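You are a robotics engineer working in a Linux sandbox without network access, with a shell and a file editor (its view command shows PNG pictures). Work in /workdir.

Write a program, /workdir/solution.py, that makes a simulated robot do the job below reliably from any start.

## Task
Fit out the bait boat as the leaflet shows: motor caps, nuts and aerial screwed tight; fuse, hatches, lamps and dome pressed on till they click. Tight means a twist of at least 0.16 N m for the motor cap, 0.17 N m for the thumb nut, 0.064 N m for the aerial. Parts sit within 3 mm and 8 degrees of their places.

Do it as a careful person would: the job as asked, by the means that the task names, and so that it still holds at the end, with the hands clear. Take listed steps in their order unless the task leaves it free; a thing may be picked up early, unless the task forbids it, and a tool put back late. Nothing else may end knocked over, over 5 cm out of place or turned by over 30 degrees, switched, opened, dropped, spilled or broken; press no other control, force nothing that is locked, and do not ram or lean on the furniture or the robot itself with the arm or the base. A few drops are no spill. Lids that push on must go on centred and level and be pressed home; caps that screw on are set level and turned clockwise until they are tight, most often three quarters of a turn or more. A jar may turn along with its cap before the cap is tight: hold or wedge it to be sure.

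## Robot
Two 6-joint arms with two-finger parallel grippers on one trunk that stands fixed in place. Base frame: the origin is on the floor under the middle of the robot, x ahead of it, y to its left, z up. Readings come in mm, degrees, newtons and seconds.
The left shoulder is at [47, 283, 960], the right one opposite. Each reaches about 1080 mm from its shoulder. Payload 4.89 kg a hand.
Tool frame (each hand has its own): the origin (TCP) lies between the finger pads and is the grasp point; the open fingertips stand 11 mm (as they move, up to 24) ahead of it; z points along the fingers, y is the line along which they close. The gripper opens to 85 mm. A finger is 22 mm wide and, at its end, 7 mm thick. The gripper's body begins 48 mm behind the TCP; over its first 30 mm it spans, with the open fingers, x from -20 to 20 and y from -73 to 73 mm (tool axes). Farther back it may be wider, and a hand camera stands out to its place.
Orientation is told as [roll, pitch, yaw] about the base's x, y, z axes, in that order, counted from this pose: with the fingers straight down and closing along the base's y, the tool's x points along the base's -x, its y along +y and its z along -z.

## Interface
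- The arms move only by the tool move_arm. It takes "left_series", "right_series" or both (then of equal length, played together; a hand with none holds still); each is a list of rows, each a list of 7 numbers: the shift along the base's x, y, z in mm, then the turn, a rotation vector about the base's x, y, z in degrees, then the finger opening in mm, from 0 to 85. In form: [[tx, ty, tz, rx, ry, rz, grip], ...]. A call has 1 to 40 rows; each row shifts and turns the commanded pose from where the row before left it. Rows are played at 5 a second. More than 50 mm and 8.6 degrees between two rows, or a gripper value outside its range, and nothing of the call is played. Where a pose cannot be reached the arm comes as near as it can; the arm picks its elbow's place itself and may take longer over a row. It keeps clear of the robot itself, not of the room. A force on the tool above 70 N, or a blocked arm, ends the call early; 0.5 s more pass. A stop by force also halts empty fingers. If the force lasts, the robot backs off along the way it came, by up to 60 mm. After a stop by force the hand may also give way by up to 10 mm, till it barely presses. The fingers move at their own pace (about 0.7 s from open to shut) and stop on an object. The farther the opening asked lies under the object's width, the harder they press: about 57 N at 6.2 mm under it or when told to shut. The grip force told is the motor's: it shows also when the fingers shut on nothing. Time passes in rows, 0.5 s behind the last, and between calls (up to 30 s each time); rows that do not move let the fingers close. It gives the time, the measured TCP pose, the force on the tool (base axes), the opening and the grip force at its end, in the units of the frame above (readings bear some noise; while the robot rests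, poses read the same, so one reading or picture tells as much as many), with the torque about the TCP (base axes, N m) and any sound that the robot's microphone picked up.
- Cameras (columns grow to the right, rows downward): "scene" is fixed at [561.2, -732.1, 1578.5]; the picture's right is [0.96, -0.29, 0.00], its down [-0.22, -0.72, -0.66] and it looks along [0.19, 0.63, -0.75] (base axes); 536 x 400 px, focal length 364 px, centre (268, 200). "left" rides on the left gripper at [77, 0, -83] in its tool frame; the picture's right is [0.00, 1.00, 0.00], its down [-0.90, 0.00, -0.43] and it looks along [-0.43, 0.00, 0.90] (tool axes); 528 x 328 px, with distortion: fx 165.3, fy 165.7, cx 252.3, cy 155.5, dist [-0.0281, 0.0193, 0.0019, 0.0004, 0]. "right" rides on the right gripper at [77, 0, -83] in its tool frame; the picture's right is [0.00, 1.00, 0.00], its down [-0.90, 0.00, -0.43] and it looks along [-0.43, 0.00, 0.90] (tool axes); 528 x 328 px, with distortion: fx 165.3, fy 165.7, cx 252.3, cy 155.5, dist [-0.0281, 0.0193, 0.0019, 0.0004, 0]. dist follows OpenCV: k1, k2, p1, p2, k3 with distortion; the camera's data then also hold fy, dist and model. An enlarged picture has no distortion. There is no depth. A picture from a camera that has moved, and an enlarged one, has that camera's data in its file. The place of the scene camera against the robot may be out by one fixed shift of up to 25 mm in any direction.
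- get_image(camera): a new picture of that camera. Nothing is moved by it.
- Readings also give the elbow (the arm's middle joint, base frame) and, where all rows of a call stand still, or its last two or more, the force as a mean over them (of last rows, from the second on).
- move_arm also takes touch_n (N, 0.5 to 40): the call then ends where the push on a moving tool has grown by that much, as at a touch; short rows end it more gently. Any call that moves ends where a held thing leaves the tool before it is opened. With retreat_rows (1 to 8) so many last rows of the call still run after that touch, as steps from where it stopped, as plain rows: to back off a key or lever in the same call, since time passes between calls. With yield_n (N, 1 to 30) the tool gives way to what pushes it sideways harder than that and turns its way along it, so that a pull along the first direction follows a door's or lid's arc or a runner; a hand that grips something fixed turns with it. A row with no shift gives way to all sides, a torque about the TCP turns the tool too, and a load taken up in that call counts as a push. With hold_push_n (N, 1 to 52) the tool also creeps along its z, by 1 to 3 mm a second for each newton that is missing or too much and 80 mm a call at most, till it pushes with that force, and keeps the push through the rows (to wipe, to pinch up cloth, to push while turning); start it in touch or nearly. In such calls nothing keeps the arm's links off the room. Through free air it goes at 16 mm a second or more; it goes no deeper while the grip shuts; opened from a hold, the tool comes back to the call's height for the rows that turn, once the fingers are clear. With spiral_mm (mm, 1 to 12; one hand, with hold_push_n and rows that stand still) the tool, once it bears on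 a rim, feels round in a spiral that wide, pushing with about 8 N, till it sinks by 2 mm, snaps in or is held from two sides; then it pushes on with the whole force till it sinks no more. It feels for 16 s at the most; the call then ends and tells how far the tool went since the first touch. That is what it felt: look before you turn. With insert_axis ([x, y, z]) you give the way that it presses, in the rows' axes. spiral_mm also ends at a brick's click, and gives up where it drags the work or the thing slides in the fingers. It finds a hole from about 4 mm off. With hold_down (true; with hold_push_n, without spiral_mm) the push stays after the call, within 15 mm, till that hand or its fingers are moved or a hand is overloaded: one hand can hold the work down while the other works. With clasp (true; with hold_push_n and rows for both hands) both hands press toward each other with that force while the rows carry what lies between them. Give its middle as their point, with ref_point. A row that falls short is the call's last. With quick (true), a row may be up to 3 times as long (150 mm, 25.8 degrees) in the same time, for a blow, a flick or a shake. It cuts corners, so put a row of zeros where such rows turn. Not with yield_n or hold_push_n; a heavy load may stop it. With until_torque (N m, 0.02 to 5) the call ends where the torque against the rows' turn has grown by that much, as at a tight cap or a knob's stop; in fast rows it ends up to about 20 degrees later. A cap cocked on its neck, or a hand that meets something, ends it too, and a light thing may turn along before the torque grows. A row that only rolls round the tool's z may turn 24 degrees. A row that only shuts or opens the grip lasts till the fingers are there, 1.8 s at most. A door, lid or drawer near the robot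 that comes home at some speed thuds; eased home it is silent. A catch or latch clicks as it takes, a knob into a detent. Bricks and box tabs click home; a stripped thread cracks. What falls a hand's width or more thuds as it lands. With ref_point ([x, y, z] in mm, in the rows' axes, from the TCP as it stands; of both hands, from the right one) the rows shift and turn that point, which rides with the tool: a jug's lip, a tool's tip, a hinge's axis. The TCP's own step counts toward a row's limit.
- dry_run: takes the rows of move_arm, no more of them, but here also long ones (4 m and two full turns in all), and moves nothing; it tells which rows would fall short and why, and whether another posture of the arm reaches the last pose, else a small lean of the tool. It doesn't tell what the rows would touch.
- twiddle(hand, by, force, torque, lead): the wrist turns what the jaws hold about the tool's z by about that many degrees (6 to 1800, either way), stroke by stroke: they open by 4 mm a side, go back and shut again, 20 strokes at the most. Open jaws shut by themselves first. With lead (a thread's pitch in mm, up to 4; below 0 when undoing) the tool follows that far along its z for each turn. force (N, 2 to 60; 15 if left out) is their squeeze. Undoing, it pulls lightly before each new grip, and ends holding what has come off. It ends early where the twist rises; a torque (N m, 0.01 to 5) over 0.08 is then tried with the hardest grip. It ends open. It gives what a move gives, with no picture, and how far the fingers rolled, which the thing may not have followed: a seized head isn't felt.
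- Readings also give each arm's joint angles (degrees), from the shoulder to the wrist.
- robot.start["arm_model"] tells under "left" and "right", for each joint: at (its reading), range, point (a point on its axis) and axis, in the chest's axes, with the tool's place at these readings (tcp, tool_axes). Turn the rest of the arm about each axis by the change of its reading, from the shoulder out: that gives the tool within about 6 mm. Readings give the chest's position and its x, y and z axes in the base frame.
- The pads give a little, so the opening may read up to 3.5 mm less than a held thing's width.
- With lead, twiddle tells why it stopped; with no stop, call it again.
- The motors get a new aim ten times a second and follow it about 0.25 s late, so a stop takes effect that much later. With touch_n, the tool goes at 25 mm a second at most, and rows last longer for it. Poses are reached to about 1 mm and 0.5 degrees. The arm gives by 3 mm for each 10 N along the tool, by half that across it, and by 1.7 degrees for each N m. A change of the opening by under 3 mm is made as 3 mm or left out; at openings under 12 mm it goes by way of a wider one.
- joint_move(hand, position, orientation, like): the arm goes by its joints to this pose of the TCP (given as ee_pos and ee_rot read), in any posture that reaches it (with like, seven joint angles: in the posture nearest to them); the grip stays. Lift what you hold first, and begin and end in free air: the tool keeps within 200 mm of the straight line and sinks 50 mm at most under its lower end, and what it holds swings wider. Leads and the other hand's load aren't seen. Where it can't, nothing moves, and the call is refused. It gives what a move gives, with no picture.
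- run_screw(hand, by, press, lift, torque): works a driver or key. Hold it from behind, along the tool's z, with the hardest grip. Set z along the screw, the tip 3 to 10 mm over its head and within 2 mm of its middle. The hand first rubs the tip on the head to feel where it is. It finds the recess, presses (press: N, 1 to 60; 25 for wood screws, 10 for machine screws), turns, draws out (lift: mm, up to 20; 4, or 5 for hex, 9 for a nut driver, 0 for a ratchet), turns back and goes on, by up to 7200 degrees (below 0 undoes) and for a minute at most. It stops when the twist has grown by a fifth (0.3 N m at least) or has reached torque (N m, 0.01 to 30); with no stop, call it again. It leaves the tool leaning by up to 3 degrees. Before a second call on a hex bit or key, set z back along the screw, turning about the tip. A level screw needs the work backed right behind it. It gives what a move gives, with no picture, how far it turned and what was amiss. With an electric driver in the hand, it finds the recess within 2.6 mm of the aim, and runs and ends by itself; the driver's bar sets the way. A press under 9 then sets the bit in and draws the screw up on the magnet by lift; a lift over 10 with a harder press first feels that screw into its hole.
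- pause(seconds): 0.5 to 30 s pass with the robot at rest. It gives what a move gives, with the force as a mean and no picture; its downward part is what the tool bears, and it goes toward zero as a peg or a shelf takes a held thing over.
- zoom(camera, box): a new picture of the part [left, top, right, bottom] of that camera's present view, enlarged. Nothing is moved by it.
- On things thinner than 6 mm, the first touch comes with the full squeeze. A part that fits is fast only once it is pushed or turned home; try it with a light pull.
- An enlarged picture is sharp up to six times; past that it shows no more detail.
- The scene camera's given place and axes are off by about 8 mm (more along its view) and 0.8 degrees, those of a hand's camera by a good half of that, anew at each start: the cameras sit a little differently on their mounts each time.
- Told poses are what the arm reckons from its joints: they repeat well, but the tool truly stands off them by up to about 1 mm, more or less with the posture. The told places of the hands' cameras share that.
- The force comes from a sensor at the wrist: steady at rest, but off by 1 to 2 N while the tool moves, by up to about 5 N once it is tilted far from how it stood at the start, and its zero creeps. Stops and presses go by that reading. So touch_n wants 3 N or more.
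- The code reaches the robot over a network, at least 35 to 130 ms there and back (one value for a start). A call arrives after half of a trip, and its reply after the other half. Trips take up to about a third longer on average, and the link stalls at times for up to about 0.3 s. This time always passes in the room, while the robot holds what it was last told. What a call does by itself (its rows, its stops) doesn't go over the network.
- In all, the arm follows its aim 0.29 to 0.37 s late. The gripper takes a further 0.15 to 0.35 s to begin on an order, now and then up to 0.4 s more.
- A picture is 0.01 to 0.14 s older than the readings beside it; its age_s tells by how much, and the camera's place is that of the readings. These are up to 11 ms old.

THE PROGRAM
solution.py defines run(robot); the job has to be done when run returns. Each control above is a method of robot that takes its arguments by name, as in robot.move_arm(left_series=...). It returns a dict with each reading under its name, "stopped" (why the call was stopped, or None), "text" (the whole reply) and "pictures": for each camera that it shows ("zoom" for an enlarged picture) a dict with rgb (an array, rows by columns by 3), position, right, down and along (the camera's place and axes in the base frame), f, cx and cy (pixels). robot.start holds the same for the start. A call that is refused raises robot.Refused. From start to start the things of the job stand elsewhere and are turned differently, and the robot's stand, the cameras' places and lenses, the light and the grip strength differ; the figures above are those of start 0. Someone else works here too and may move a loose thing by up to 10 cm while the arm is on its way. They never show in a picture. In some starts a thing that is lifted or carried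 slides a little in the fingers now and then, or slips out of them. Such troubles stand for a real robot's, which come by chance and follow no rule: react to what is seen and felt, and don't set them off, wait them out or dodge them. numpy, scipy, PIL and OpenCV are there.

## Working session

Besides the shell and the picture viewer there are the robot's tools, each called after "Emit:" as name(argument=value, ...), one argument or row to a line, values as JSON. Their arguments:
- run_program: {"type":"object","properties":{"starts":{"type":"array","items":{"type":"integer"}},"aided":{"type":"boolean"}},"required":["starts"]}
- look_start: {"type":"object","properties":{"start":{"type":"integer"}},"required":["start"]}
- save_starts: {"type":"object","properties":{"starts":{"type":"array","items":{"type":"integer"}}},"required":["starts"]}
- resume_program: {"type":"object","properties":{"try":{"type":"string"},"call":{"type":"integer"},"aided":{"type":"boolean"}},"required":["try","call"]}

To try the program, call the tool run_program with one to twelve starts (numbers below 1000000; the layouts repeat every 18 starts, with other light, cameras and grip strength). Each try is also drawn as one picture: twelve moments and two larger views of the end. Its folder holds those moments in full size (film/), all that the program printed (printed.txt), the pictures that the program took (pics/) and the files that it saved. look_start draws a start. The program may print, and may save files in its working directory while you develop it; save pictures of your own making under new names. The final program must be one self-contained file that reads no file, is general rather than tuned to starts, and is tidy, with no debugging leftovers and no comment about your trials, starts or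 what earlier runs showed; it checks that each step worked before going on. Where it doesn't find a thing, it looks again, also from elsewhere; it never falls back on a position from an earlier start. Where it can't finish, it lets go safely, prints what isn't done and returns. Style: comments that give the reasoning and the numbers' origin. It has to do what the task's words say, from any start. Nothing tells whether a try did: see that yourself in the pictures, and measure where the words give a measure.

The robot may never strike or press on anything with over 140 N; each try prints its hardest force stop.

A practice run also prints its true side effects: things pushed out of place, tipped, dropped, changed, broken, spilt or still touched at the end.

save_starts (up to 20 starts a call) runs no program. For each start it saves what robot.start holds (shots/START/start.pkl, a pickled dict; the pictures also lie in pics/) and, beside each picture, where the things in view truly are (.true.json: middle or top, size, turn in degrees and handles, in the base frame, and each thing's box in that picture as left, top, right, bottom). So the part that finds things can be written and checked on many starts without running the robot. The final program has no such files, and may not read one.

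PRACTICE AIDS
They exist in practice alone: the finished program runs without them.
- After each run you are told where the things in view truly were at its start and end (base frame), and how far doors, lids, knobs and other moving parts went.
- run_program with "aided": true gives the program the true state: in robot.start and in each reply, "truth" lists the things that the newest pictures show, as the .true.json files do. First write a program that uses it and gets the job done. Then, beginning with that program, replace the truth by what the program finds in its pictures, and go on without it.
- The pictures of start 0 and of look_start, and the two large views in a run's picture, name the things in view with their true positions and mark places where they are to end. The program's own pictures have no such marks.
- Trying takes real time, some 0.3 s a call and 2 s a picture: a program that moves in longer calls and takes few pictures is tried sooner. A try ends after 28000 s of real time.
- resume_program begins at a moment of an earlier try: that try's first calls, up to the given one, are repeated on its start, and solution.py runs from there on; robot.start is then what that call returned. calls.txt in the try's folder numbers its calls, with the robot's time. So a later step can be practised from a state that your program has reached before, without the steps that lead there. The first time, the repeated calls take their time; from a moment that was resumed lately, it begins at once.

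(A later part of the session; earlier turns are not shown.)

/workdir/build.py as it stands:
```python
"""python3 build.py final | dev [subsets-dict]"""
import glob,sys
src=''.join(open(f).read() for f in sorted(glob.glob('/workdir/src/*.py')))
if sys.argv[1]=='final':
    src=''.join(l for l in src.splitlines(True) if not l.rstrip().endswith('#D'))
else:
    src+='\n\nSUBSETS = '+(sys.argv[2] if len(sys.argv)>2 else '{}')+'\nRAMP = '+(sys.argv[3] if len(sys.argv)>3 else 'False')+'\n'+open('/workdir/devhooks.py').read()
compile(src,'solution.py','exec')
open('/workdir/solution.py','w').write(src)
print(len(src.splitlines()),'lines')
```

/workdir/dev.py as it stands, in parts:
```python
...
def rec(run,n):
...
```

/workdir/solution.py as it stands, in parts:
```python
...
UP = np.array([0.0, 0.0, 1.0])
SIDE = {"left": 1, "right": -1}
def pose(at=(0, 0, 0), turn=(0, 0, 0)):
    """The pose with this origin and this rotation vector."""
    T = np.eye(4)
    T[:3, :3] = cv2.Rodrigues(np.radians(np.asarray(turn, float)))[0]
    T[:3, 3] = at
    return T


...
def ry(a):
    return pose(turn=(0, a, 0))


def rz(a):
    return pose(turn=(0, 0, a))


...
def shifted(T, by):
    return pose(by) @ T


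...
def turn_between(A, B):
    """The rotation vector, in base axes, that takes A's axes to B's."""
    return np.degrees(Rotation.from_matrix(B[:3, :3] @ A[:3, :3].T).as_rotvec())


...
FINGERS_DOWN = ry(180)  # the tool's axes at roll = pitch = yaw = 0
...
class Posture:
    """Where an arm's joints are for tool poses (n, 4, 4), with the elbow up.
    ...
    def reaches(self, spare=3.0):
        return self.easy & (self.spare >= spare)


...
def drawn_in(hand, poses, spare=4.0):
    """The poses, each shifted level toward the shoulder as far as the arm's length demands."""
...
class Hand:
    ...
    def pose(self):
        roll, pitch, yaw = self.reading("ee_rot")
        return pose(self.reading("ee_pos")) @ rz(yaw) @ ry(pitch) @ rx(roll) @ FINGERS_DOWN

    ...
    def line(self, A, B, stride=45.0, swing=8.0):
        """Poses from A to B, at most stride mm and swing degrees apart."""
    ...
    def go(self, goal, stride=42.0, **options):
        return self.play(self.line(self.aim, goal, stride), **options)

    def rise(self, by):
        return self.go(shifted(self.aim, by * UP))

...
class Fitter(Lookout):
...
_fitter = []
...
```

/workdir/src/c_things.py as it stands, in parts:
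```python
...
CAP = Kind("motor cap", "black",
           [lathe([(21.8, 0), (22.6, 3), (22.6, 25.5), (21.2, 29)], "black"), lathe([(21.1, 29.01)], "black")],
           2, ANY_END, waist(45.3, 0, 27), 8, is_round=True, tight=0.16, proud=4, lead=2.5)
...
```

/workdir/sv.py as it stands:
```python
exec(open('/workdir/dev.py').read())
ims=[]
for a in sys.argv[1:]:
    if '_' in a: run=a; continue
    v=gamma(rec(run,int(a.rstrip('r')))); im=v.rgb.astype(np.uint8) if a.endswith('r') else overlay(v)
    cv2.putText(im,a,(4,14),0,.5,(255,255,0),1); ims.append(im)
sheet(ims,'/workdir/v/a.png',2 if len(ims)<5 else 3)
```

Emit:
run_program(
  starts=[5,6,7,8],
  aided=true,
)

```text
start 5: the program ran to its end; ended at 899 s after 426 calls; force stops 0; side effects: none; picture: runs/014_start5/film.png
truly, at the start (base frame, mm): drive motor middle [616.0, 301.0, 767.0], turned -81.0 degrees; battery pack middle [699.0, 317.0, 766.0], turned -87.0 degrees; drive motor middle [672.0, 403.0, 767.0], turned 127.0 degrees; battery pack middle [866.0, 262.0, 766.0], turned 12.0 degrees; receiver middle [825.0, -326.0, 756.0], turned -172.0 degrees; bait hopper middle [535.0, -180.0, 768.0], turned -90.0 degrees; carry handle middle [570.0, 56.0, 777.0], turned -88.0 degrees; motor cap middle [606.0, 227.0, 754.0], turned -95.0 degrees; battery hatch middle [768.0, 305.0, 752.0], turned -94.0 degrees; thumb nut middle [763.0, -304.0, 745.0], turned -170.0 degrees; motor cap middle [614.0, 487.0, 754.0], turned 121.0 degrees; battery hatch middle [756.0, -429.0, 752.0], turned -81.0 degrees; thumb nut middle [581.0, -468.0, 745.0], turned -115.0 degrees; fuse middle [885.0, -192.0, 744.0], turned 123.0 degrees; bow hatch middle [543.0, -574.0, 753.0], turned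 169.0 degrees; red lamp middle [497.0, -359.0, 751.0], turned 172.0 degrees
truly, at the end (base frame, mm): drive motor middle [779.0, 87.0, 829.0], turned -20.0 degrees; battery pack middle [642.0, -25.0, 826.0], turned 91.0 degrees; drive motor middle [647.0, 85.0, 829.0], turned -22.0 degrees; battery pack middle [788.0, -22.0, 826.0], turned 91.0 degrees; receiver middle [717.0, -175.0, 836.0], turned 91.0 degrees; bait hopper middle [549.0, -165.0, 768.0], turned -120.0 degrees; carry handle middle [570.0, 56.0, 777.0], turned -88.0 degrees; motor cap middle [647.0, 85.0, 847.0], turned -48.0 degrees; battery hatch middle [787.0, -23.0, 845.0], turned 90.0 degrees; motor cap middle [779.0, 87.0, 847.0], turned 94.0 degrees; battery hatch middle [641.0, -25.0, 845.0], turned -89.0 degrees; thumb nut middle [581.0, -468.0, 745.0], turned -115.0 degrees; bow hatch middle [716.0, -189.0, 845.0], turned 91.0 degrees; red lamp middle [497.0, -359.0, 751.0], turned 172.0 degrees; green lamp middle [636.0, -470.0, 751.0], turned -46.0 degrees; white lamp middle [534.0, -307.0, 751.0], turned -60.0 degrees
Stopped: the hopper could not be fitted.  Not fitted: hopper, handle, thumb nut, thumb nut, white lamp, green lamp, red lamp, aerial, dome.

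start 6: the program ran to its end; ended at 367 s after 164 calls; force stops 0; side effects: none; picture: runs/014_start6/film.png
truly, at the start (base frame, mm): drive motor middle [712.0, 267.0, 767.0], turned 14.0 degrees; battery pack middle [511.0, 538.0, 766.0], turned -83.0 degrees; drive motor middle [627.0, 287.0, 767.0], turned 104.0 degrees; battery pack middle [748.0, 421.0, 766.0], turned 109.0 degrees; receiver middle [824.0, -211.0, 756.0], turned 53.0 degrees; bait hopper middle [489.0, -137.0, 768.0], turned -84.0 degrees; carry handle middle [495.0, 61.0, 777.0], turned -100.0 degrees; motor cap middle [465.0, 252.0, 754.0], turned 59.0 degrees; battery hatch middle [830.0, 151.0, 752.0], turned 84.0 degrees; thumb nut middle [596.0, -390.0, 745.0], turned 65.0 degrees; motor cap middle [548.0, 438.0, 754.0], turned 5.0 degrees; battery hatch middle [715.0, -330.0, 752.0], turned -90.0 degrees; thumb nut middle [521.0, -250.0, 745.0], turned 29.0 degrees; fuse middle [555.0, -503.0, 744.0], turned 13.0 degrees; bow hatch middle [630.0, -290.0, 753.0], turned -14.0 degrees; red lamp middle [843.0, -385.0, 751.0], turned -147.0 degrees
truly, at the end (base frame, mm): drive motor middle [600.0, 136.0, 829.0], turned -121.0 degrees; battery pack middle [511.0, 538.0, 766.0], turned -83.0 degrees; drive motor middle [731.0, 135.0, 829.0], turned 164.0 degrees; battery pack middle [748.0, 421.0, 766.0], turned 109.0 degrees; receiver middle [824.0, -211.0, 756.0], turned 53.0 degrees; bait hopper middle [489.0, -137.0, 768.0], turned -84.0 degrees; carry handle middle [495.0, 61.0, 777.0], turned -100.0 degrees; motor cap middle [732.0, 136.0, 847.0], turned 49.0 degrees; battery hatch middle [830.0, 151.0, 752.0], turned 84.0 degrees; thumb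 nut middle [596.0, -390.0, 745.0], turned 65.0 degrees; motor cap middle [476.0, 305.0, 762.0], turned -120.0 degrees; battery hatch middle [715.0, -330.0, 752.0], turned -90.0 degrees; thumb nut middle [521.0, -250.0, 745.0], turned 29.0 degrees; fuse middle [555.0, -503.0, 744.0], turned 13.0 degrees; bow hatch middle [630.0, -290.0, 753.0], turned -14.0 degrees; red lamp middle [843.0, -385.0, 751.0], turned -147.0 degrees
motor cap: the fingers didn't close on it as they should
motor cap: it isn't where it was seen
motor cap: the arm was stopped on its way (None)
motor cap: the arm was stopped on its way (None)
motor cap: the arm was stopped on its way (None)
motor cap: the arm was stopped on its way (None)
motor cap: the arm was stopped on its way (None)
motor cap: the arm was stopped on its way (None)
motor cap: the arm was stopped on its way (None)
motor cap: the arm was stopped on its way (None)
motor cap: the arm was stopped on its way (None)
motor cap: the arm was stopped on its way (None)
motor cap: the arm was stopped on its way (None)
Stopped: the motor cap could not be fitted.  Not fitted: motor cap, battery, battery, battery hatch, battery hatch, fuse, receiver, bow hatch, hopper, handle, thumb nut, thumb nut, white lamp, green lamp, red lamp, aerial, dome.

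start 7: the program ran to its end; ended at 962 s after 439 calls; force stops 0; side effects: none; picture: runs/014_start7/film.png
truly, at the start (base frame, mm): drive motor middle [564.0, 364.0, 767.0], turned -162.0 degrees; battery pack middle [683.0, 277.0, 766.0], turned 23.0 degrees; drive motor middle [686.0, 214.0, 767.0], turned 173.0 degrees; battery pack middle [848.0, 331.0, 766.0], turned 2.0 degrees; receiver middle [605.0, -325.0, 756.0], turned 117.0 degrees; bait hopper middle [519.0, -183.0, 768.0], turned 25.0 degrees; carry handle middle [543.0, 55.0, 777.0], turned -86.0 degrees; motor cap middle [604.0, 435.0, 754.0], turned -7.0 degrees; battery hatch middle [902.0, 178.0, 752.0], turned -82.0 degrees; thumb nut middle [780.0, -493.0, 745.0], turned -173.0 degrees; motor cap middle [733.0, 407.0, 754.0], turned -44.0 degrees; battery hatch middle [662.0, -441.0, 752.0], turned -142.0 degrees; thumb nut middle [789.0, -390.0, 745.0], turned 13.0 degrees; fuse middle [860.0, -169.0, 744.0], turned 160.0 degrees; bow hatch middle [699.0, -561.0, 753.0], turned 40.0 degrees; red lamp middle [884.0, -121.0, 751.0], turned -170.0 degrees
truly, at the end (base frame, mm): drive motor middle [650.0, 85.0, 829.0], turned 48.0 degrees; battery pack middle [642.0, -24.0, 826.0], turned 90.0 degrees; drive motor middle [781.0, 85.0, 829.0], turned 174.0 degrees; battery pack middle [788.0, -24.0, 826.0], turned 90.0 degrees; receiver middle [715.0, -176.0, 836.0], turned 89.0 degrees; bait hopper middle [549.0, -166.0, 768.0], turned 60.0 degrees; carry handle middle [543.0, 55.0, 777.0], turned -86.0 degrees; motor cap middle [649.0, 85.0, 847.0], turned 11.0 degrees; battery hatch middle [788.0, -24.0, 845.0], turned -90.0 degrees; thumb nut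 middle [780.0, -493.0, 745.0], turned -173.0 degrees; motor cap middle [781.0, 86.0, 847.0], turned -54.0 degrees; battery hatch middle [642.0, -25.0, 845.0], turned -90.0 degrees; thumb nut middle [789.0, -390.0, 745.0], turned 13.0 degrees; bow hatch middle [716.0, -189.0, 845.0], turned -90.0 degrees; red lamp middle [884.0, -121.0, 751.0], turned -170.0 degrees; green lamp middle [850.0, -305.0, 751.0], turned -33.0 degrees
Stopped: the hopper could not be fitted.  Not fitted: hopper, handle, thumb nut, thumb nut, white lamp, green lamp, red lamp, aerial, dome.

start 8: the program ran to its end; ended at 1413 s after 606 calls; force stops 0; side effects: none; picture: runs/014_start8/film.png
truly, at the start (base frame, mm): drive motor middle [615.0, -178.0, 767.0], turned 83.0 degrees; battery pack middle [647.0, 434.0, 766.0], turned 72.0 degrees; drive motor middle [608.0, 28.0, 767.0], turned -86.0 degrees; battery pack middle [778.0, 424.0, 766.0], turned 55.0 degrees; bait hopper middle [575.0, -339.0, 768.0], turned 133.0 degrees; carry handle middle [561.0, 41.0, 777.0], turned -92.0 degrees; motor cap middle [614.0, 272.0, 754.0], turned 178.0 degrees; battery hatch middle [963.0, 228.0, 752.0], turned -161.0 degrees; thumb nut middle [647.0, -43.0, 745.0], turned -90.0 degrees; motor cap middle [759.0, 252.0, 754.0], turned -6.0 degrees; battery hatch middle [789.0, -406.0, 752.0], turned -85.0 degrees; thumb nut middle [706.0, -509.0, 745.0], turned 9.0 degrees; fuse middle [620.0, -238.0, 744.0], turned -177.0 degrees; bow hatch middle [685.0, -326.0, 753.0], turned 117.0 degrees; red lamp middle [830.0, -308.0, 751.0], turned 159.0 degrees; green lamp middle [909.0, -269.0, 751.0], turned 85.0 degrees
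truly, at the end (base frame, mm): drive motor middle [699.0, 87.0, 829.0], turned -27.0 degrees; battery pack middle [838.0, -25.0, 826.0], turned 89.0 degrees; drive motor middle [832.0, 85.0, 829.0], turned -27.0 degrees; battery pack middle [691.0, -23.0, 826.0], turned 89.0 degrees; bait hopper middle [575.0, -339.0, 768.0], turned 133.0 degrees; carry handle middle [561.0, 41.0, 777.0], turned -92.0 degrees; motor cap middle [699.0, 87.0, 847.0], turned -136.0 degrees; battery hatch middle [691.0, -23.0, 845.0], turned -91.0 degrees; thumb nut middle [647.0, -43.0, 745.0], turned -90.0 degrees; motor cap middle [831.0, 85.0, 847.0], turned -127.0 degrees; battery hatch middle [837.0, -25.0, 845.0], turned -91.0 degrees; thumb nut middle [706.0, -509.0, 745.0], turned 9.0 degrees; fuse middle [762.0, -208.0, 836.0], turned 89.0 degrees; bow hatch middle [736.0, -343.0, 776.0], turned 152.0 degrees; red lamp middle [830.0, -308.0, 751.0], turned 159.0 degrees; green lamp middle [909.0, -269.0, 751.0], turned 85.0 degrees
receiver: the fingers have no room there
bow hatch: the fingers met something on their way down
bow hatch: it isn't where it was seen
bow hatch: the fingers have no room there
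bow hatch: it doesn't go onto its seat
bow hatch: it doesn't go onto its seat
bow hatch: it doesn't go onto its seat
bow hatch: it doesn't go onto its seat
bow hatch: it doesn't go onto its seat
bow hatch: it doesn't go onto its seat
bow hatch: it doesn't go onto its seat
bow hatch: it doesn't go onto its seat
Stopped: the bow hatch could not be fitted.  Not fitted: bow hatch, hopper, handle, thumb nut, thumb nut, white lamp, green lamp, red lamp, aerial, dome.
```

```bash
cd /workdir; cat lg.sh; W=220 ./lg.sh 014_start5 540 | head -70
```

```text
#!/bin/bash
# compact view of a run's log: lg.sh DIR [from_time] [to_time]
awk -v a=${2:-0} -v b=${3:-99999} '$1>=a && $1<=b' /workdir/runs/$1/log.txt | grep -v -e ' found ' -e ' survey ' -e ' review ' | sed -e 's/stopped in row \([0-9]*\) ([a-z]* hand): the force on the tool changed by as much as was asked[^]]*/TOUCH/g' -e 's/  */ /g' -e 's/\[ /[/g' | awk '/\[v[0-9]*\]/{v=v $2; next} {print $0 " " v; v=""}' | cut -c1-${W:-200}
 544.5 came down [0.02 0.22 0.47] 58 [-0.7 0.4 0.4] None 
 546.1 gripped 34.1 for 34 [-0.7 0.1 0.5] 
 551.0 load [-1.27 0.1 0.43 -0.03 -0.58 0.07] 0.78 [v049][v050]
 551.0 load [-1.69 0.11 0.93 0.25 -1.13 0.18] 0.79 
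 551.0 load [-1.6 0.1 0.82 0.17 -1.34 0.16] 0.78 
 551.0 hull [714.64 -25.44 833.8 ] [0.86 1.23 0.72 -0.16 0.11 -0.17] 0.88 
 555.6 touched [0.41 0.2 -0.67] [-0.3 0.01 0.03] entry 15.9 [0.1 0.7 1.3] True 
 559.7 hull [714.4 -25.43 833.67] [-0.01 -0.23 0.59 -0.18 0.13 0. ] 0.94 [v051]
 559.7 on seat receiver [0.68 0.78 0.41] [-0.19 -0.06 -0.1 ] 1.0 
 559.7 MOVE bow hatch right cost 0.3 to seat lean 0 0 [543.25 -574.67 754.08] 
 565.5 seen [543.98 -573.72 754.08] [0.73 0.95 0. ] -0.1 [v052]
 573.9 came down [-0.18 0.02 0.21] 80 [-0.2 1. 0.2] None 
 577.0 gripped 55.9 for 56 [0.2 0.7 1.4] 
 583.2 load [-0.68 0.38 -0.56 0.01 0.96 -0.05] 0.84 [v053][v054]
 583.2 hull [714.52 -25.56 833.75] [0.13 0.12 0.67 -0.17 0.08 -0. ] 0.9 
 588.0 touched [0.7 -0.2 1.64] [-0.12 0.14 -0.15] entry 21.0 [-0.4 0.8 2.7] True 
 591.6 hull [714.32 -25.46 833.61] [-0.1 -0.2 0.54 -0.09 0.09 -0.01] 0.96 [v055]
 591.6 on seat bow hatch [0.37 0. -0.34] [2.93 -0.31 -0.48] 0.87 
 607.6 touch down left [0.54 -0.63 -2.96] 0 [-0.2 -0.1 0.3] 
 609.4 holding [713.1 111. 855.6] [-7.3 4.5 30.3] 
 616.8 touch down right [0.05 0.09 -2.77] 0 [-0.9 -0.1 2.7] 
 618.6 heard: snap 
 618.6 pushed 20 [715.8 -190.3 881.8] [-5.6 -2. 19.9] None 
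 620.5 eased [715.9 -190.2 882.2] [-0.8 -0.1 1.5] 
 629.4 MOVE hopper right cost 33.4 to bench lean 0 0 [533.11 -180.92 769.13] 
 636.5 seen [535.63 -180.01 769.13] [2.52 0.91 -0. ] -0.3 [v056]
 644.0 came down [-0.13 1.01 -0.02] 75.4 [-0.3 0.9 -0.1] None 
 646.3 gripped 51.2 for 51.4 [0.5 0.8 1.6] 
 649.2 load [0.12 -0.51 0.13 -0.17 0.4 -0.12] 0.81 [v057][v058]
 649.2 load [0.3 -0.53 -0.05 -0.47 0.56 -0.23] 0.78 
 649.2 load [0.16 -0.38 0.73 -0.33 0.77 -0.2 ] 0.79 
 652.5 set down [-0.01 0.35 -0.14] TOUCH 
 654.9 MOVE hopper right cost 33.4 to bench lean 0 0 [549.32 -165.46 769.13] 
 659.2 seen [547.28 -163.88 769.13] [-2.04 1.58 -0. ] -0.0 [v059]
 666.7 came down [0.12 0.48 -0.22] 75.4 [0.4 1.1 0. ] None 
 669.0 gripped 51.2 for 51.4 [-0.1 1.2 2.9] 
 671.3 load [0.72 -0.76 0.12 -0.14 0.52 -0.21] 0.79 [v060][v061]
 671.3 load [1.11 -0.66 0.59 -0.06 -0.94 -0.16] 0.82 
 671.3 load [1.11 -0.66 0.63 -0.01 -0.92 -0.17] 0.82 
 674.5 set down [-0.04 -0.42 -0.23] TOUCH 
 677.0 MOVE hopper right cost 33.4 to bench lean 0 0 [549.32 -165.46 769.13] 
 681.0 seen [547.65 -164.24 769.13] [-1.67 1.22 -0. ] -0.3 [v062]
 688.4 came down [-0.05 0.44 0.18] 75.4 [0.7 0.3 -0.1] None 
 690.5 gripped 51.2 for 51.4 [0.1 -0.2 1. ] 
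 692.8 load [0.92 0.26 -0.77 0. 0.38 0.38] 0.74 [v063][v064]
 692.8 load [0.35 -0.52 1.03 -0.88 0.49 -0.12] 0.81 
 692.8 load [1.1 0.18 -0.96 0.07 0.5 0.43] 0.74 
 696.3 set down [0.64 -0. 1.46] TOUCH 
 698.4 MOVE hopper right cost 33.4 to bench lean 0 0 [549.32 -165.46 769.13] 
 702.7 seen [549.19 -164.41 769.13] [-0.12 1.05 0. ] 0.3 [v065]
 710.0 came down [-0.29 0.11 -0.22] 75.4 [1.3 0.6 0.6] None 
 712.3 gripped 51.2 for 51.4 [0.5 0.6 0.3] 
 714.6 load [0.21 -0.82 0.02 -0.2 0.34 -0.08] 0.79 [v066][v067]
 714.6 load [0.15 -0.64 0.09 -0.55 0.35 -0.17] 0.82 
 714.6 load [0.17 -0.68 0.05 -0.53 0.35 -0.14] 0.8 
 717.6 set down [0.61 0.22 0.48] TOUCH 
 719.8 MOVE hopper right cost 33.4 to bench lean 0 0 [549.32 -165.46 769.13] 
 724.2 seen [549.9 -164.71 769.13] [0.58 0.76 -0. ] 0.0 [v068]
 731.7 came down [0. -0.39 0.18] 75.4 [-0.1 0.8 -0.4] None 
 733.8 gripped 51.2 for 51.4 [-0.3 0.6 0. ] 
 736.0 load [0.55 -0.96 0.04 -0.3 0.47 -0.08] 0.81 [v069][v070]
 736.0 load [1.14 -1. -0.5 -0.54 -1.11 -0.01] 0.76 
 736.0 load [0.96 -0.78 0.43 -0.39 -0.86 -0.03] 0.82 
 739.3 set down [1.03 -0.35 0.07] TOUCH 
 741.7 MOVE hopper right cost 33.4 to bench lean 0 0 [549.32 -165.46 769.13] 
 746.1 seen [547.93 -163.92 769.13] [-1.39 1.54 -0. ] -0.1 [v071]
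 753.5 came down [0.07 0.22 -0.12] 75.4 [0.2 0.4 0.5] None 
 755.6 gripped 51.2 for 51.4 [-0.1 0.7 0.6] 
 757.9 load [-0.43 -0.75 0.18 -0.15 -0.52 0.13] 0.74 [v072][v073]
 757.9 load [1.2 0.19 -1.51 0.26 0.68 0.54] 0.74 
```

```bash
cd /workdir; W=260 ./lg.sh 014_start6 200 | head -60; tail -30 runs/014_start6/calls.txt | cut -c1-220
```

```text
 201.9 seen [466.23 252.49 755.83] [0.47 -0.47 0. ] -0.0 [v025]
 210.5 came down [-0.43 -0.09 0.18] 69.3 [0.1 -0.3 0.4] None 
 212.6 gripped 46.0 for 45.3 [0.2 -0.1 0.3] 
 219.4 load [-0.38 -0.09 -0.47 -0.01 0.89 0. ] 0.95 [v026][v027]
 219.4 hull [665.13 25.04 832.66] [-0.2 -0.5 -0.67 0.14 0.09 -0.08] 0.96 
 223.8 touched [0.63 1.13 6.9 ] [-0.07 0.14 -0.15] entry 24.2 [0.2 -0.2 0.7] True 
 225.7 nudged [0.83 1.23 6.5 ] [-0.5 3. 13.5] 
 229.1 load [2.22 -0.48 -0.03 -0.33 -1.51 0. ] 0.93 [v028][v029]
 229.1 hull [665.5 25.26 832.62] [-0.23 0.37 -0.71 0.17 0.09 0.1 ] 0.97 
 233.7 touched [0.25 -0.38 4.95] [0.19 -0.18 0.26] entry 24.2 [0.2 0.1 1.4] True 
 237.5 hull [666.06 25.88 833.04] [-0.61 0.55 -0.29 -0.03 -0.09 -0.03] 0.93 [v030]
 237.5 on seat motor cap [-0.29 -0.35 0.66] [-0.7 0.44 0. ] 0.92 
 237.5 screw grip left 165 3.6 90.0 
 244.9 came down [-0.55 -0.54 0.48] 69.3 [0.4 -0.1 0. ] None 
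 250.1 stroke 165 44.9 [-0.75 -0.44 -0.92] [-0.4 0. 2.7] [-1.3 -2.6 -1.7] 0.02 [0.05 0.07 0.06] [] 
 258.4 stroke 330 46.0 [-0.52 -0.28 -0.92] [-0.6 -0.2 2.5] [-0.3 -0.8 0.5] 0.02 [0.09 0. 0.02] [] 
 265.6 stroke 495 44.5 [-0.69 -0.4 0.78] [-0.9 -0.5 2.5] [-2.2 1.1 0.5] 0.02 [-0.43 -0.31 -0.02] [] 
 271.3 stroke 523 46.0 [-0.07 -0.31 -1.12] [2. -3. 1.2] [-0.2 -1.1 0.6] 0.01 [0.08 0.03 -0.14] ['stopped in row 3 (left hand): the torque grew by the amount asked; the commanded pose is now the measured one'] 
 287.8 twiddle [731.7 135.5 862.6] [0.2 -0.4 0. ] [0.07 0.03 0.01] ['fingers rolled: 9.0', 'strokes: 2', 'stopped: the twist at the wrist rose to the torque asked for'] 
 290.2 MOVE motor cap left cost 24.6 to bench lean 45 45 [477.16 377.18 755.83] 
 297.4 seen [476.73 375.62 755.83] [-0.43 -1.56 -0. ] 0.0 [v031]
 307.8 came down [0.11 -0.94 -0.13] 69.3 [1.4 -1.4 -1.4] None 
 309.9 gripped 44.9 for 45.3 [0.8 -1.8 -1.4] 
 316.1 load [0.81 0.52 0.57 0.08 0.85 -0.08] 0.81 [v032][v033]
 316.1 load [2.4 1. -1.8 -0.01 2.26 -0.02] 0.9 
 319.4 set down [-0.5 0.23 0.54] TOUCH 
 321.6 MOVE motor cap right cost 11.7 to seat lean 45 45 [476.06 305.88 763.93] 
 331.3 TROUBLE motor cap the arm was stopped on its way (None) 
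 333.1 MOVE motor cap right cost 11.7 to seat lean 45 45 [476.06 305.88 763.93] 
 334.1 TROUBLE motor cap the arm was stopped on its way (None) 
 335.9 MOVE motor cap right cost 11.7 to seat lean 45 45 [476.06 305.88 763.93] 
 336.9 TROUBLE motor cap the arm was stopped on its way (None) 
 338.7 MOVE motor cap right cost 11.7 to seat lean 45 45 [476.06 305.88 763.93] 
 339.6 TROUBLE motor cap the arm was stopped on its way (None) 
 341.4 MOVE motor cap right cost 11.7 to seat lean 45 45 [476.06 305.88 763.93] 
 342.4 TROUBLE motor cap the arm was stopped on its way (None) 
 344.2 MOVE motor cap right cost 11.7 to seat lean 45 45 [476.06 305.88 763.93] 
 345.2 TROUBLE motor cap the arm was stopped on its way (None) 
 347.0 MOVE motor cap right cost 11.7 to seat lean 45 45 [476.06 305.88 763.93] 
 348.0 TROUBLE motor cap the arm was stopped on its way (None) 
 349.8 MOVE motor cap right cost 11.7 to seat lean 45 45 [476.06 305.88 763.93] 
 350.8 TROUBLE motor cap the arm was stopped on its way (None) 
 352.6 MOVE motor cap right cost 11.7 to seat lean 45 45 [476.06 305.88 763.93] 
 353.6 TROUBLE motor cap the arm was stopped on its way (None) 
 355.4 MOVE motor cap right cost 11.7 to seat lean 45 45 [476.06 305.88 763.93] 
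 356.4 TROUBLE motor cap the arm was stopped on its way (None) 
 358.2 MOVE motor cap right cost 11.7 to seat lean 45 45 [476.06 305.88 763.93] 
 359.2 TROUBLE motor cap the arm was stopped on its way (None) 
135 335.0 s move_arm
136 335.9 s move_arm
137 336.9 s move_arm
138 337.8 s move_arm
139 338.7 s move_arm
140 339.6 s move_arm
141 340.6 s move_arm
142 341.4 s move_arm
143 342.4 s move_arm
144 343.3 s move_arm
145 344.2 s move_arm
146 345.2 s move_arm
147 346.1 s move_arm
148 347.0 s move_arm
149 348.0 s move_arm
150 348.9 s move_arm
151 349.8 s move_arm
152 350.8 s move_arm
153 351.7 s move_arm
154 352.6 s move_arm
155 353.6 s move_arm
156 354.5 s move_arm
157 355.4 s move_arm
158 356.4 s move_arm
159 357.3 s move_arm
160 358.2 s move_arm
161 359.2 s move_arm
162 360.1 s move_arm
163 360.9 s move_arm
164 366.9 s move_arm
```

```bash
cd /workdir; ls -l --time-style=full-iso runs/014_start8/v001.pkl runs/014_start8/log.txt runs/014_start5/log.txt runs/014_start6/log.txt; W=200 ./lg.sh 014_start6 125 202 | head -60;  W=200 ./lg.sh 014_start8 560 900 | head -90
```

```text
-rw-r--r-- 1 agent agent  21744 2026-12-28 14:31:34.946929128 +0000 runs/014_start5/log.txt
-rw-r--r-- 1 agent agent   8917 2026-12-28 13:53:13.598819109 +0000 runs/014_start6/log.txt
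-rw-r--r-- 1 agent agent  31629 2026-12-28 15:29:44.747095962 +0000 runs/014_start8/log.txt
-rw-r--r-- 1 agent agent 305827 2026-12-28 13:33:04.111298300 +0000 runs/014_start8/v001.pkl
 134.2 seen [713.91 266.98 768.88] [0.68 -0.3 -0. ] -0.0 [v018]
 140.9 came down [0.29 0.02 0.09] 52 [-0.1 0. 0.4] None 
 142.4 gripped 27.6 for 28 [0.1 0.2 0.6] 
 150.4 load [-0.23 -0.33 -0.31 0.37 0.3 0. ] 0.88 [v019][v020]
 150.4 hull [665.72 24.78 832.67] [0.49 -0.38 -0.66 -0.06 0.14 0.11] 0.96 
 156.2 touched [0.58 -0.33 0.84] [-0.15 0.39 -0.08] entry 39.6 [1. -0.3 0.5] True 
 160.5 hull [665.63 24.83 832.82] [-0.05 -0.08 -0.51 0.09 -0.02 -0.06] 0.96 [v021]
 160.5 on seat motor [0.43 0.41 0.1 ] [-0.11 0.13 -0. ] 0.83 
 160.5 MOVE motor cap left cost 0.2 to seat lean 0 0 [548.26 438.45 755.83] 
 169.2 seen [548.61 438.47 755.83] [0.35 0.03 0. ] -0.0 [v022]
 177.8 came down [-0.61 0.13 0.48] 69.3 [-0.2 0. 0.7] None 
 179.7 gripped 0.0 for 45.3 [-0.4 -0.2 0.6] 
 181.2 TROUBLE motor cap the fingers didn't close on it as they should 
 183.6 MOVE motor cap left cost 0.2 to seat lean 0 0 [548.61 438.47 755.83] 
 185.8 TROUBLE motor cap it isn't where it was seen [v023]
 188.2 looking for ['motor cap'] at [547.9 438.5 741.33] 
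 192.3 MOVE motor cap left cost 0.2 to seat lean 0 0 [465.77 252.96 755.83] [v024]
 201.9 seen [466.23 252.49 755.83] [0.47 -0.47 0. ] -0.0 [v025]
 565.8 seen [912.07 -124.33 756.87] [-0.1 -0.22 -0. ] -0.0 [v052]
 574.0 came down [0.21 0.2 0.05] 63.0 [1.3 -0.1 1. ] None 
 575.7 gripped 39.2 for 39.0 [1.1 -0.4 1.3] 
 582.2 load [-0.18 -0.43 0.67 0.12 -0.43 0.03] 0.94 [v053][v054]
 585.4 set down [-0.16 -0.22 -0.47] TOUCH 
 588.1 MOVE receiver right cost 0.3 to seat lean 0 0 [623.09 -163.99 756.87] 
 589.9 seen [622.32 -164.89 756.87] [-0.77 -0.9 -0. ] 0.8 [v055]
 597.8 came down [0.18 0.04 -0.52] 58 [1. -0.1 0.9] None 
 599.4 gripped 33.8 for 34 [1.2 -0.1 0.9] 
 603.5 load [-0.65 -0.13 -0.23 0.04 0. -0.01] 0.68 [v056][v057]
 603.5 load [-2.06 -0.39 1.14 0.31 -1.56 0.1 ] 0.84 
 603.5 hull [764.05 -25.03 833.37] [1.02 0.98 0.5 -0.02 0.15 -0.15] 0.88 
 607.9 touched [-0.17 -0.68 -0.96] [-0.21 0.09 -0.29] entry 15.9 [0.9 -0.8 1.6] True 
 612.2 hull [764.15 -25.1 833.24] [0.07 0.1 0.37 -0.05 0.05 -0. ] 0.94 [v058]
 612.2 on seat receiver [0.27 0.61 0.43] [-0.13 -0.03 -0.15] 1.0 
 612.2 MOVE bow hatch right cost 0.6 to seat lean 0 0 [685.21 -326.31 753.87] 
 618.1 seen [685.07 -325.94 753.87] [-0.14 0.36 0. ] 0.2 [v059]
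 625.1 TROUBLE bow hatch the fingers met something on their way down 
 627.1 MOVE bow hatch right cost 0.6 to seat lean 0 0 [685.07 -325.94 753.87] 
 628.7 TROUBLE bow hatch it isn't where it was seen [v060]
 631.1 looking for ['bow hatch'] at [685.1 -326.4 740.87] 
 633.6 MOVE bow hatch right cost 24.2 to bench lean 45 45 [650.7 -263.73 753.87] [v061]
 642.4 seen [650.69 -264.6 753.87] [-0.01 -0.88 -0. ] 0.0 [v062]
 642.4 TROUBLE bow hatch the fingers have no room there 
 644.6 MOVE bow hatch right cost 24.8 to bench lean 60 30 [650.69 -264.6 753.87] 
 650.2 seen [650.6 -264.69 753.87] [-0.09 -0.08 -0. ] -0.0 [v063]
 659.3 came down [-0.35 0.18 -0.6 ] 65 [-0.9 -2.4 -0.8] None 
 661.2 gripped 56.2 for 56 [-0.8 -2.3 -0.7] 
 666.5 load [-1.27 -0.26 -0.06 -0.16 -0.04 0.2 ] 0.93 [v064][v065]
 669.8 set down [-0.83 0.25 1.28] TOUCH 
 672.1 MOVE bow hatch right cost 9.6 to seat lean 45 45 [734.15 -340.1 776.92] 
 675.6 seen [733.91 -339.72 776.92] [-0.26 0.34 0. ] 0.2 [v066]
 683.3 came down [0.85 -0.28 0.36] 80 [-1. -1.4 1.2] None 
 685.4 gripped 56.2 for 56 [-1.1 -1.4 1.2] 
 691.6 load [-1.33 -0.02 2.15 -0.18 -0.04 0.11] 0.87 [v067][v068]
 691.6 hull [764.17 -24.5 834.14] [-0.6 0. 1.28 0.01 0.18 -0.06] 0.88 
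 695.3 touched [-0.31 0.33 20.38] [-0.22 -0.12 0.16] entry 21.0 [-0.7 0.8 3.8] True 
 697.1 nudged [-0.11 -0.17 20.38] [-3. 2.7 14.2] 
 700.5 load [-0.29 -0.92 0.24 -0.24 0.86 0.03] 0.79 [v069][v070]
 700.5 load [-1.79 0.06 2.73 -0.56 -0.13 0.07] 0.86 
 700.5 load [-1.8 0.06 2.75 -0.56 -0.13 0.07] 0.86 
 700.5 hull [764.24 -24.81 834.17] [0.31 0.08 1.3 0.02 0.2 0.03] 0.91 
 704.2 touched [0.27 0.32 20.83] [0.06 -0.1 0.22] entry 21.0 [-0.8 1.1 3.6] True 
 706.0 nudged [0.17 -0.18 20.93] [-1.6 2.7 12.2] 
 722.9 spiral [0.97 1.02 20.43] ['the right tool went since the first touch: [0.8, 1.1, -0.6]'] 
 726.3 load [-0.66 -0.04 1.38 0.01 0.52 0.03] 0.76 [v071][v072]
 726.3 load [-1.49 0.1 2.78 -0.51 -0.04 0. ] 0.86 
 726.3 hull [764.12 -24.66 834.08] [-0.16 -0.13 1.21 0.03 0.22 -0. ] 0.89 
 730.1 touched [0.39 -0.05 19.92] [0.23 -0.13 0.19] entry 21.0 [-0.6 1.3 4.2] True 
 732.0 nudged [0.29 -0.05 19.62] [-1.8 2.9 14.4] 
 748.8 spiral [1.49 -1.75 19.32] ['the right tool went since the first touch: [1.2, -1.6, 0.0]'] 
 750.7 TROUBLE bow hatch it doesn't go onto its seat 
 757.4 load [0.37 -0.26 2.18 0.07 -0.04 0.02] 0.76 [v073][v074]
 757.4 load [0.2 -0.22 2.46 0.12 -0.14 0.07] 0.76 
 757.4 load [0.19 -0.22 2.47 0.11 -0.15 0.08] 0.77 
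 760.9 set down [0.09 0.84 -1.26] TOUCH 
 765.6 MOVE bow hatch right cost 9.6 to seat lean 45 45 [733.91 -339.72 776.92] 
 767.1 seen [734.61 -339.2 776.92] [0.67 0.47 -0. ] 0.2 [v075]
 775.0 came down [-0.07 0.15 0.26] 80 [-0.8 -1.6 1.1] None 
 777.0 gripped 56.2 for 56 [-0.9 -1.7 0.8] 
 783.4 load [-2.16 0.04 0.92 -0.32 0.03 0.15] 0.79 [v076][v077]
 783.4 load [-2.74 0.07 1.82 -0.83 -0.39 -0.04] 0.88 
 783.4 load [-2.77 0.06 1.86 -0.84 -0.4 -0.04] 0.87 
 783.4 hull [764.19 -24.72 834.09] [0.07 0.07 1.22 0.02 0.17 0.03] 0.89 
 787.2 touched [-0.15 -0.24 19.82] [0.06 -0.1 -0.37] entry 21.0 [-1.1 1.1 4.1] True 
 789.0 nudged [-0.05 -0.34 19.72] [-1.5 2.5 12. ] 
 792.4 load [-2.21 -0.16 1.26 -0.46 -0.27 0.24] 0.88 [v078][v079]
 792.4 hull [764.11 -24.67 834.18] [-0.05 -0.07 1.31 0.02 0.22 -0.01] 0.89 
 796.1 touched [0.39 0.14 19.62] [-0.09 -0.12 -0.27] entry 21.0 [-0.6 1. 3.2] True 
 798.0 nudged [0.59 -0.06 19.52] [-1.8 2.6 14.2] 
 814.8 spiral [2.19 1.24 19.52] ['the right tool went since the first touch: [1.5, 1.4, -0.1]'] 
 818.2 load [-0.6 -0.89 -0.97 -0.18 0.89 -0.06] 0.78 [v080][v081]
 818.2 load [-2.44 -0. 2.13 -0.9 -0.57 -0.01] 0.88 
 818.2 hull [764.09 -24.69 833.86] [0.02 -0.02 0.99 0.01 0.22 0.04] 0.9 
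 822.0 touched [-0.58 0.17 19.45] [-0.38 -0.11 0.03] entry 21.0 [-0.8 0.3 3.8] True 
 823.9 nudged [-0.18 -0.23 19.55] [-2. 2.6 14.1] 
 840.7 spiral [1.92 -0.33 19.55] ['the right tool went since the first touch: [1.8, -0.1, 0.2]'] 
 842.6 TROUBLE bow hatch it doesn't go onto its seat 
 849.3 load [1.67 0.94 0.54 0.14 -1.85 0.18] 0.64 [v082][v083]
 849.3 load [3.45 0.09 7.67 0.03 7.03 0.12] 0.64 
 849.3 load [-1.16 0.23 4.33 -0.99 -4.68 -0.23] 0.78 
 852.9 set down [0.18 -0.28 -1.52] TOUCH 
 857.4 MOVE bow hatch right cost 9.6 to seat lean 45 45 [734.61 -339.2 776.92] 
 858.9 seen [735.36 -339.92 776.92] [0.68 -0.85 0. ] 0.6 [v084]
 866.6 came down [-0.11 -0.08 -0.24] 80 [-1.3 -2.2 1.1] None 
 868.8 gripped 56.2 for 56 [-1. -2. 1.] 
 875.1 load [-2.2 0.03 1.07 -0.06 -0.02 -0.01] 0.88 [v085][v086]
 875.1 hull [764.05 -24.52 834.2 ] [-0.18 -0.04 1.34 0.04 0.2 0.01] 0.89 
 878.8 touched [-0.25 0.5 19.81] [-0.02 -0.13 0.06] entry 21.0 [-1.1 0.1 4.9] True 
 880.7 nudged [0.15 0.1 19.61] [-2.4 2.3 14.1] 
```

```bash
cd /workdir; sed -n 87,140p src/a_geom.py; grep -n -E "found|review motor cap" runs/014_start6/log.txt | tail -8 | cut -c1-200; cat > t32.py <<'E'
exec(open('/workdir/dev.py').read())
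v=rec('014_start6',31); B=v.bench
for t in B.things:
    if t.kind is CAP: print(t.pose, t.seat is None)
E
python3 t32.py; W=200 ./lg.sh 014_start8 480 566 | head -40
```

```text
class Posture:
    """Where an arm's joints are for tool poses (n, 4, 4), with the elbow up.

    The lengths are those of the arm model: a vertical first axis at (60, +-420, 960), links of
    425 and 392.2, then offsets of 133.3 sideways, 99.7 across the wrist and 242 to the TCP.
    """

    def __init__(self, hand, tools):
        side = SIDE[hand]
        foot = np.array([60, 420 * side, 960])
        along = tools[:, :3, 2]
        wrist = tools[:, :3, 3] - 242 * along - foot
        radius = np.maximum(np.hypot(wrist[:, 0], wrist[:, 1]), 134)
        swing = np.arctan2(wrist[:, 1], wrist[:, 0]) + side * np.arcsin(133.3 / radius)
        self.outward = np.c_[np.cos(swing), np.sin(swing), 0 * swing]
        sideways = np.cross(UP, self.outward)
        across = np.cross(along, sideways)
        bend = np.maximum(np.linalg.norm(across, axis=1), 1e-6)
        across = across / bend[:, None]
        forearm_end = wrist - 99.7 * across + side * 133.3 * sideways
        stretch = np.linalg.norm(forearm_end, axis=1)
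        self.spare = 425 + 392.2 - stretch
        x = tools[:, :3, 0]
        self.roll = np.degrees(np.arctan2(-(x * np.cross(across, along)).sum(1), -(x * across).sum(1)))
        self.joints = foot + np.stack([wrist, wrist - 99.7 * across, forearm_end - side * 66 * sideways,
                                       forearm_end, forearm_end - 90 * self.outward], 1)
        # Not folded against the trunk, not near the wrist's singular pose, not at the roll's stop (175).
        self.easy = (stretch > 250) & (wrist[:, 0] > 170) & (bend > 0.4) & (np.abs(self.roll) < 170)

    def reaches(self, spare=3.0):
        return self.easy & (self.spare >= spare)


def blend(hand, A, B, steps):
    """Poses from A to B: the TCP goes straight and the wrist rolls evenly, never past its stop."""
    t = np.arange(1, steps + 1)[:, None] / steps
    z = A[:3, 2] * (1 - t) + B[:3, 2] * t
    z /= np.linalg.norm(z, axis=1)[:, None]
    y = np.cross(z, [-1, 0, 0])
    y /= np.linalg.norm(y, axis=1)[:, None]
    poses = np.tile(np.eye(4), (steps, 1, 1))
    poses[:, :3] = np.stack([np.cross(y, z), y, z, A[:3, 3] * (1 - t) + B[:3, 3] * t], 2)
    first, last = Posture(hand, np.array([A, B])).roll
    missing = first + (last - first) * t[:, 0] - Posture(hand, poses).roll
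    return poses @ np.array([rz(-a) for a in missing])


def drawn_in(hand, poses, spare=4.0):
    """The poses, each shifted level toward the shoulder as far as the arm's length demands."""
    poses = poses.copy()
    for _ in range(4):
        posture = Posture(hand, poses)
        poses[:, :3, 3] -= posture.outward * np.maximum(spare - posture.spare, 0)[:, None]
37:  69.5 found thumb nut [(0.66, 0.96), (0.47, 0.94)]
38:  69.5 found thumb nut [(0.47, 0.94)]
72: 169.2 review motor cap [0.35 0.03] 0.84 0.88 True
79: 185.8 review motor cap [ -8.75 -21.59] 0.12 -0.3 True
84: 192.3 review motor cap [0.01 0.63] 0.9 0.78 False
86: 192.3 found motor cap [(0.8, 1.0), (0.64, 0.89)]
89: 201.9 review motor cap [ 0.47 -0.47] 0.86 0.86 True
117: 297.4 review motor cap [-0.43 -1.56] 0.95 0.78 True
[[ -0.5    0.87   0.   732.03]
 [ -0.87  -0.5    0.   135.89]
 [  0.     0.     1.   833.13]
 [  0.     0.     0.     1.  ]] False
[[  1.     0.    -0.   477.16]
 [  0.    -1.    -0.   377.18]
 [ -0.     0.    -1.   770.34]
 [  0.     0.     0.     1.  ]] True
 486.0 load [-0.54 -0.49 -0.35 -0.06 -0.18 0.06] 0.86 [v045][v046]
 489.2 set down [-0.33 -0.09 0.12] TOUCH 
 491.5 MOVE fuse left cost 12.6 to seat lean 45 45 [623.51 -197.75 745.37] 
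 494.3 seen [624.07 -197.59 745.37] [0.56 0.17 0. ] 0.1 [v047]
 503.3 came down [-0.25 -0.52 0.39] 53 [2.4 -0.2 -1. ] None 
 505.4 gripped 28.8 for 29 [1.9 -0.6 -1.1] 
 510.1 load [-0.98 -0.36 -0.08 0.01 0.16 0. ] 0.9 [v048][v049]
 510.1 hull [763.02 -24.04 834.18] [1.3 -0.47 1.31 0.1 0.12 0.04] 0.95 
 514.4 touched [0.34 0.1 3.92] [-0.16 0.11 -0.13] entry 14.2 [3.5 -1.8 1.7] True 
 518.8 hull [763.09 -23.99 833.32] [-0.05 0.07 0.45 0.09 -0.1 0.02] 0.95 [v050]
 518.8 on seat fuse [0.12 -0.38 0.87] [0.52 0.05 -0.12] 0.97 
 528.0 touch down left [0.2 -0.49 -1.41] 0 [-0.6 -0.9 1.2] 
 529.9 holding [765.6 112.5 856.4] [-7. 0.8 28.9] 
 539.9 touch down right [0.64 0.33 -0.96] 0 [0.6 0.2 2.5] 
 542.0 heard: snap 
 542.0 pushed 20 [761.1 -207.4 876.8] [-0.4 -0.1 13.8] None 
 543.9 eased [760.5 -207.6 877.2] [1.2 0. 2.1] 
 552.9 MOVE receiver right cost 2.2 to seat lean 0 0 [913.69 -123.99 756.87] 
 556.8 seen [912.16 -124.11 756.87] [-1.53 -0.12 0. ] 0.3 [v051]
 556.8 TROUBLE receiver the fingers have no room there 
 559.0 MOVE receiver right cost 10.9 to bench lean 0 0 [912.16 -124.11 756.87] 
 565.8 seen [912.07 -124.33 756.87] [-0.1 -0.22 -0. ] -0.0 [v052]
```

```bash
cd /workdir; python3 sv.py 014_start6 24r 31r 014_start8 61r 62r 66r 68r
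```

```text
(no output)
```

View /workdir/v/a.png

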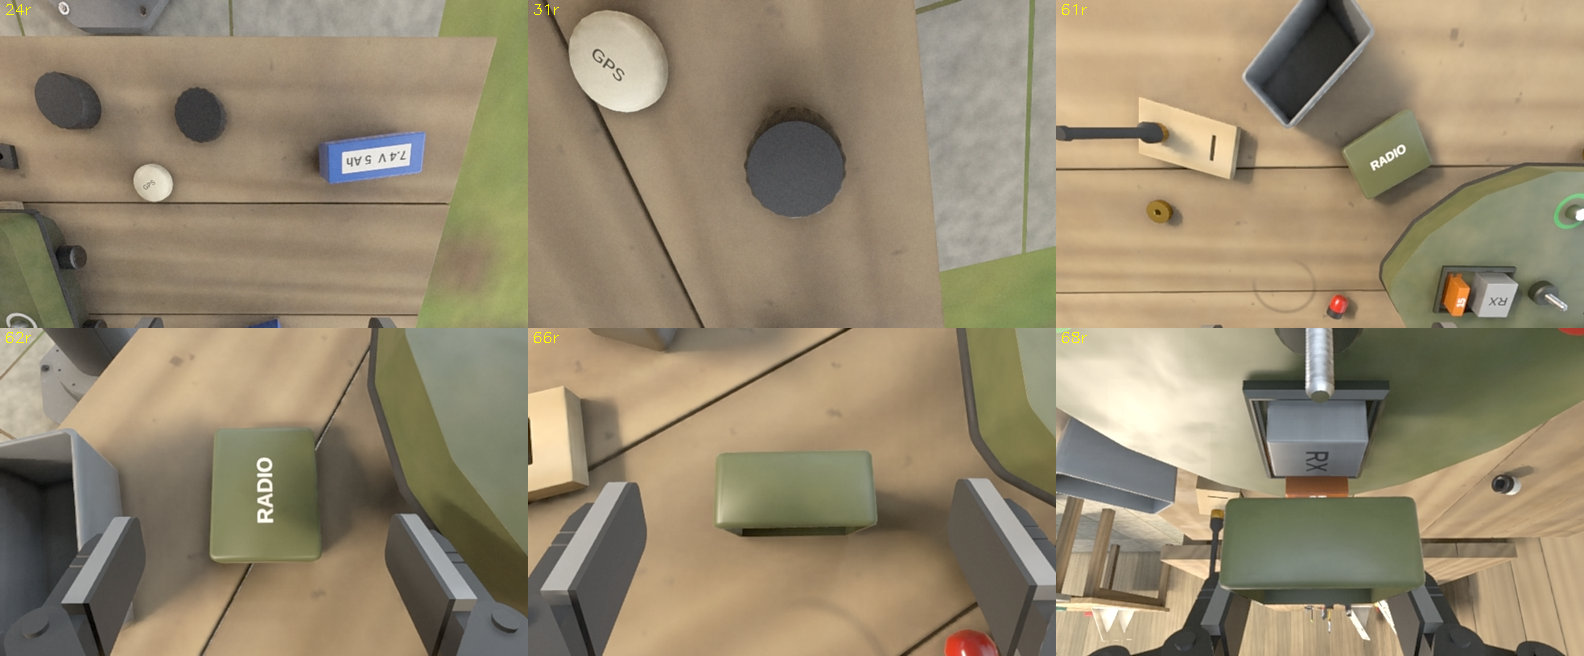

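```bash
cd /workdir; grep -h TROUBLE runs/014_start[57]/log.txt | head; python3 build.py dev; cat >> solution.py <<'E'

def run(robot):
    fitter = Fitter(robot); _fitter.append(fitter)
    for fitter.hand in fitter.hands.values():
        fitter.hand.rise(max(1070 - fitter.hand.aim[2, 3], 0)); fitter.hand.go(fitter.hand.park)
    rng = np.random.default_rng(int(robot.start["left_ee_pos"][0])); out = []
    while len(out) < 220:
        name = ("left", "right")[len(out) % 2]; hand = fitter.hands[name]; side = SIDE[name]
        at = (rng.uniform(430, 900), side * rng.uniform(-550, 550 if rng.random() < .4 else 0), rng.uniform(760, 1050))
        a = rng.uniform(0, 360); by = rng.choice([0, 0, 15, 30, 45, 60])
        T = pose(at) @ rz(a) @ ry(by) @ rz(rng.uniform(0, 360)) @ FINGERS_DOWN
        if not Posture(name, T[None]).reaches(6)[0]: continue
        over = drawn_in(name, shifted(T, (1120 - at[2]) * UP)[None])[0]
        way = hand.line(hand.aim, over, 80, 14) + hand.line(over, T, 80, 14)
        if len(way) > 40: continue
        rows = [[*map(float, B[:3, 3] - A[:3, 3]), *map(float, turn_between(A, B)), 50.] for A, B in zip([hand.aim] + way, way)]
        try: text = robot.dry_run(**{name + "_series": rows})["text"]
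        except robot.Refused as e: text = "REFUSED " + str(e)
        out.append((name, T, way, text))
    _pickle.dump(out, open("dry.pkl", "wb"))
E
```

```text
1952 lines
```

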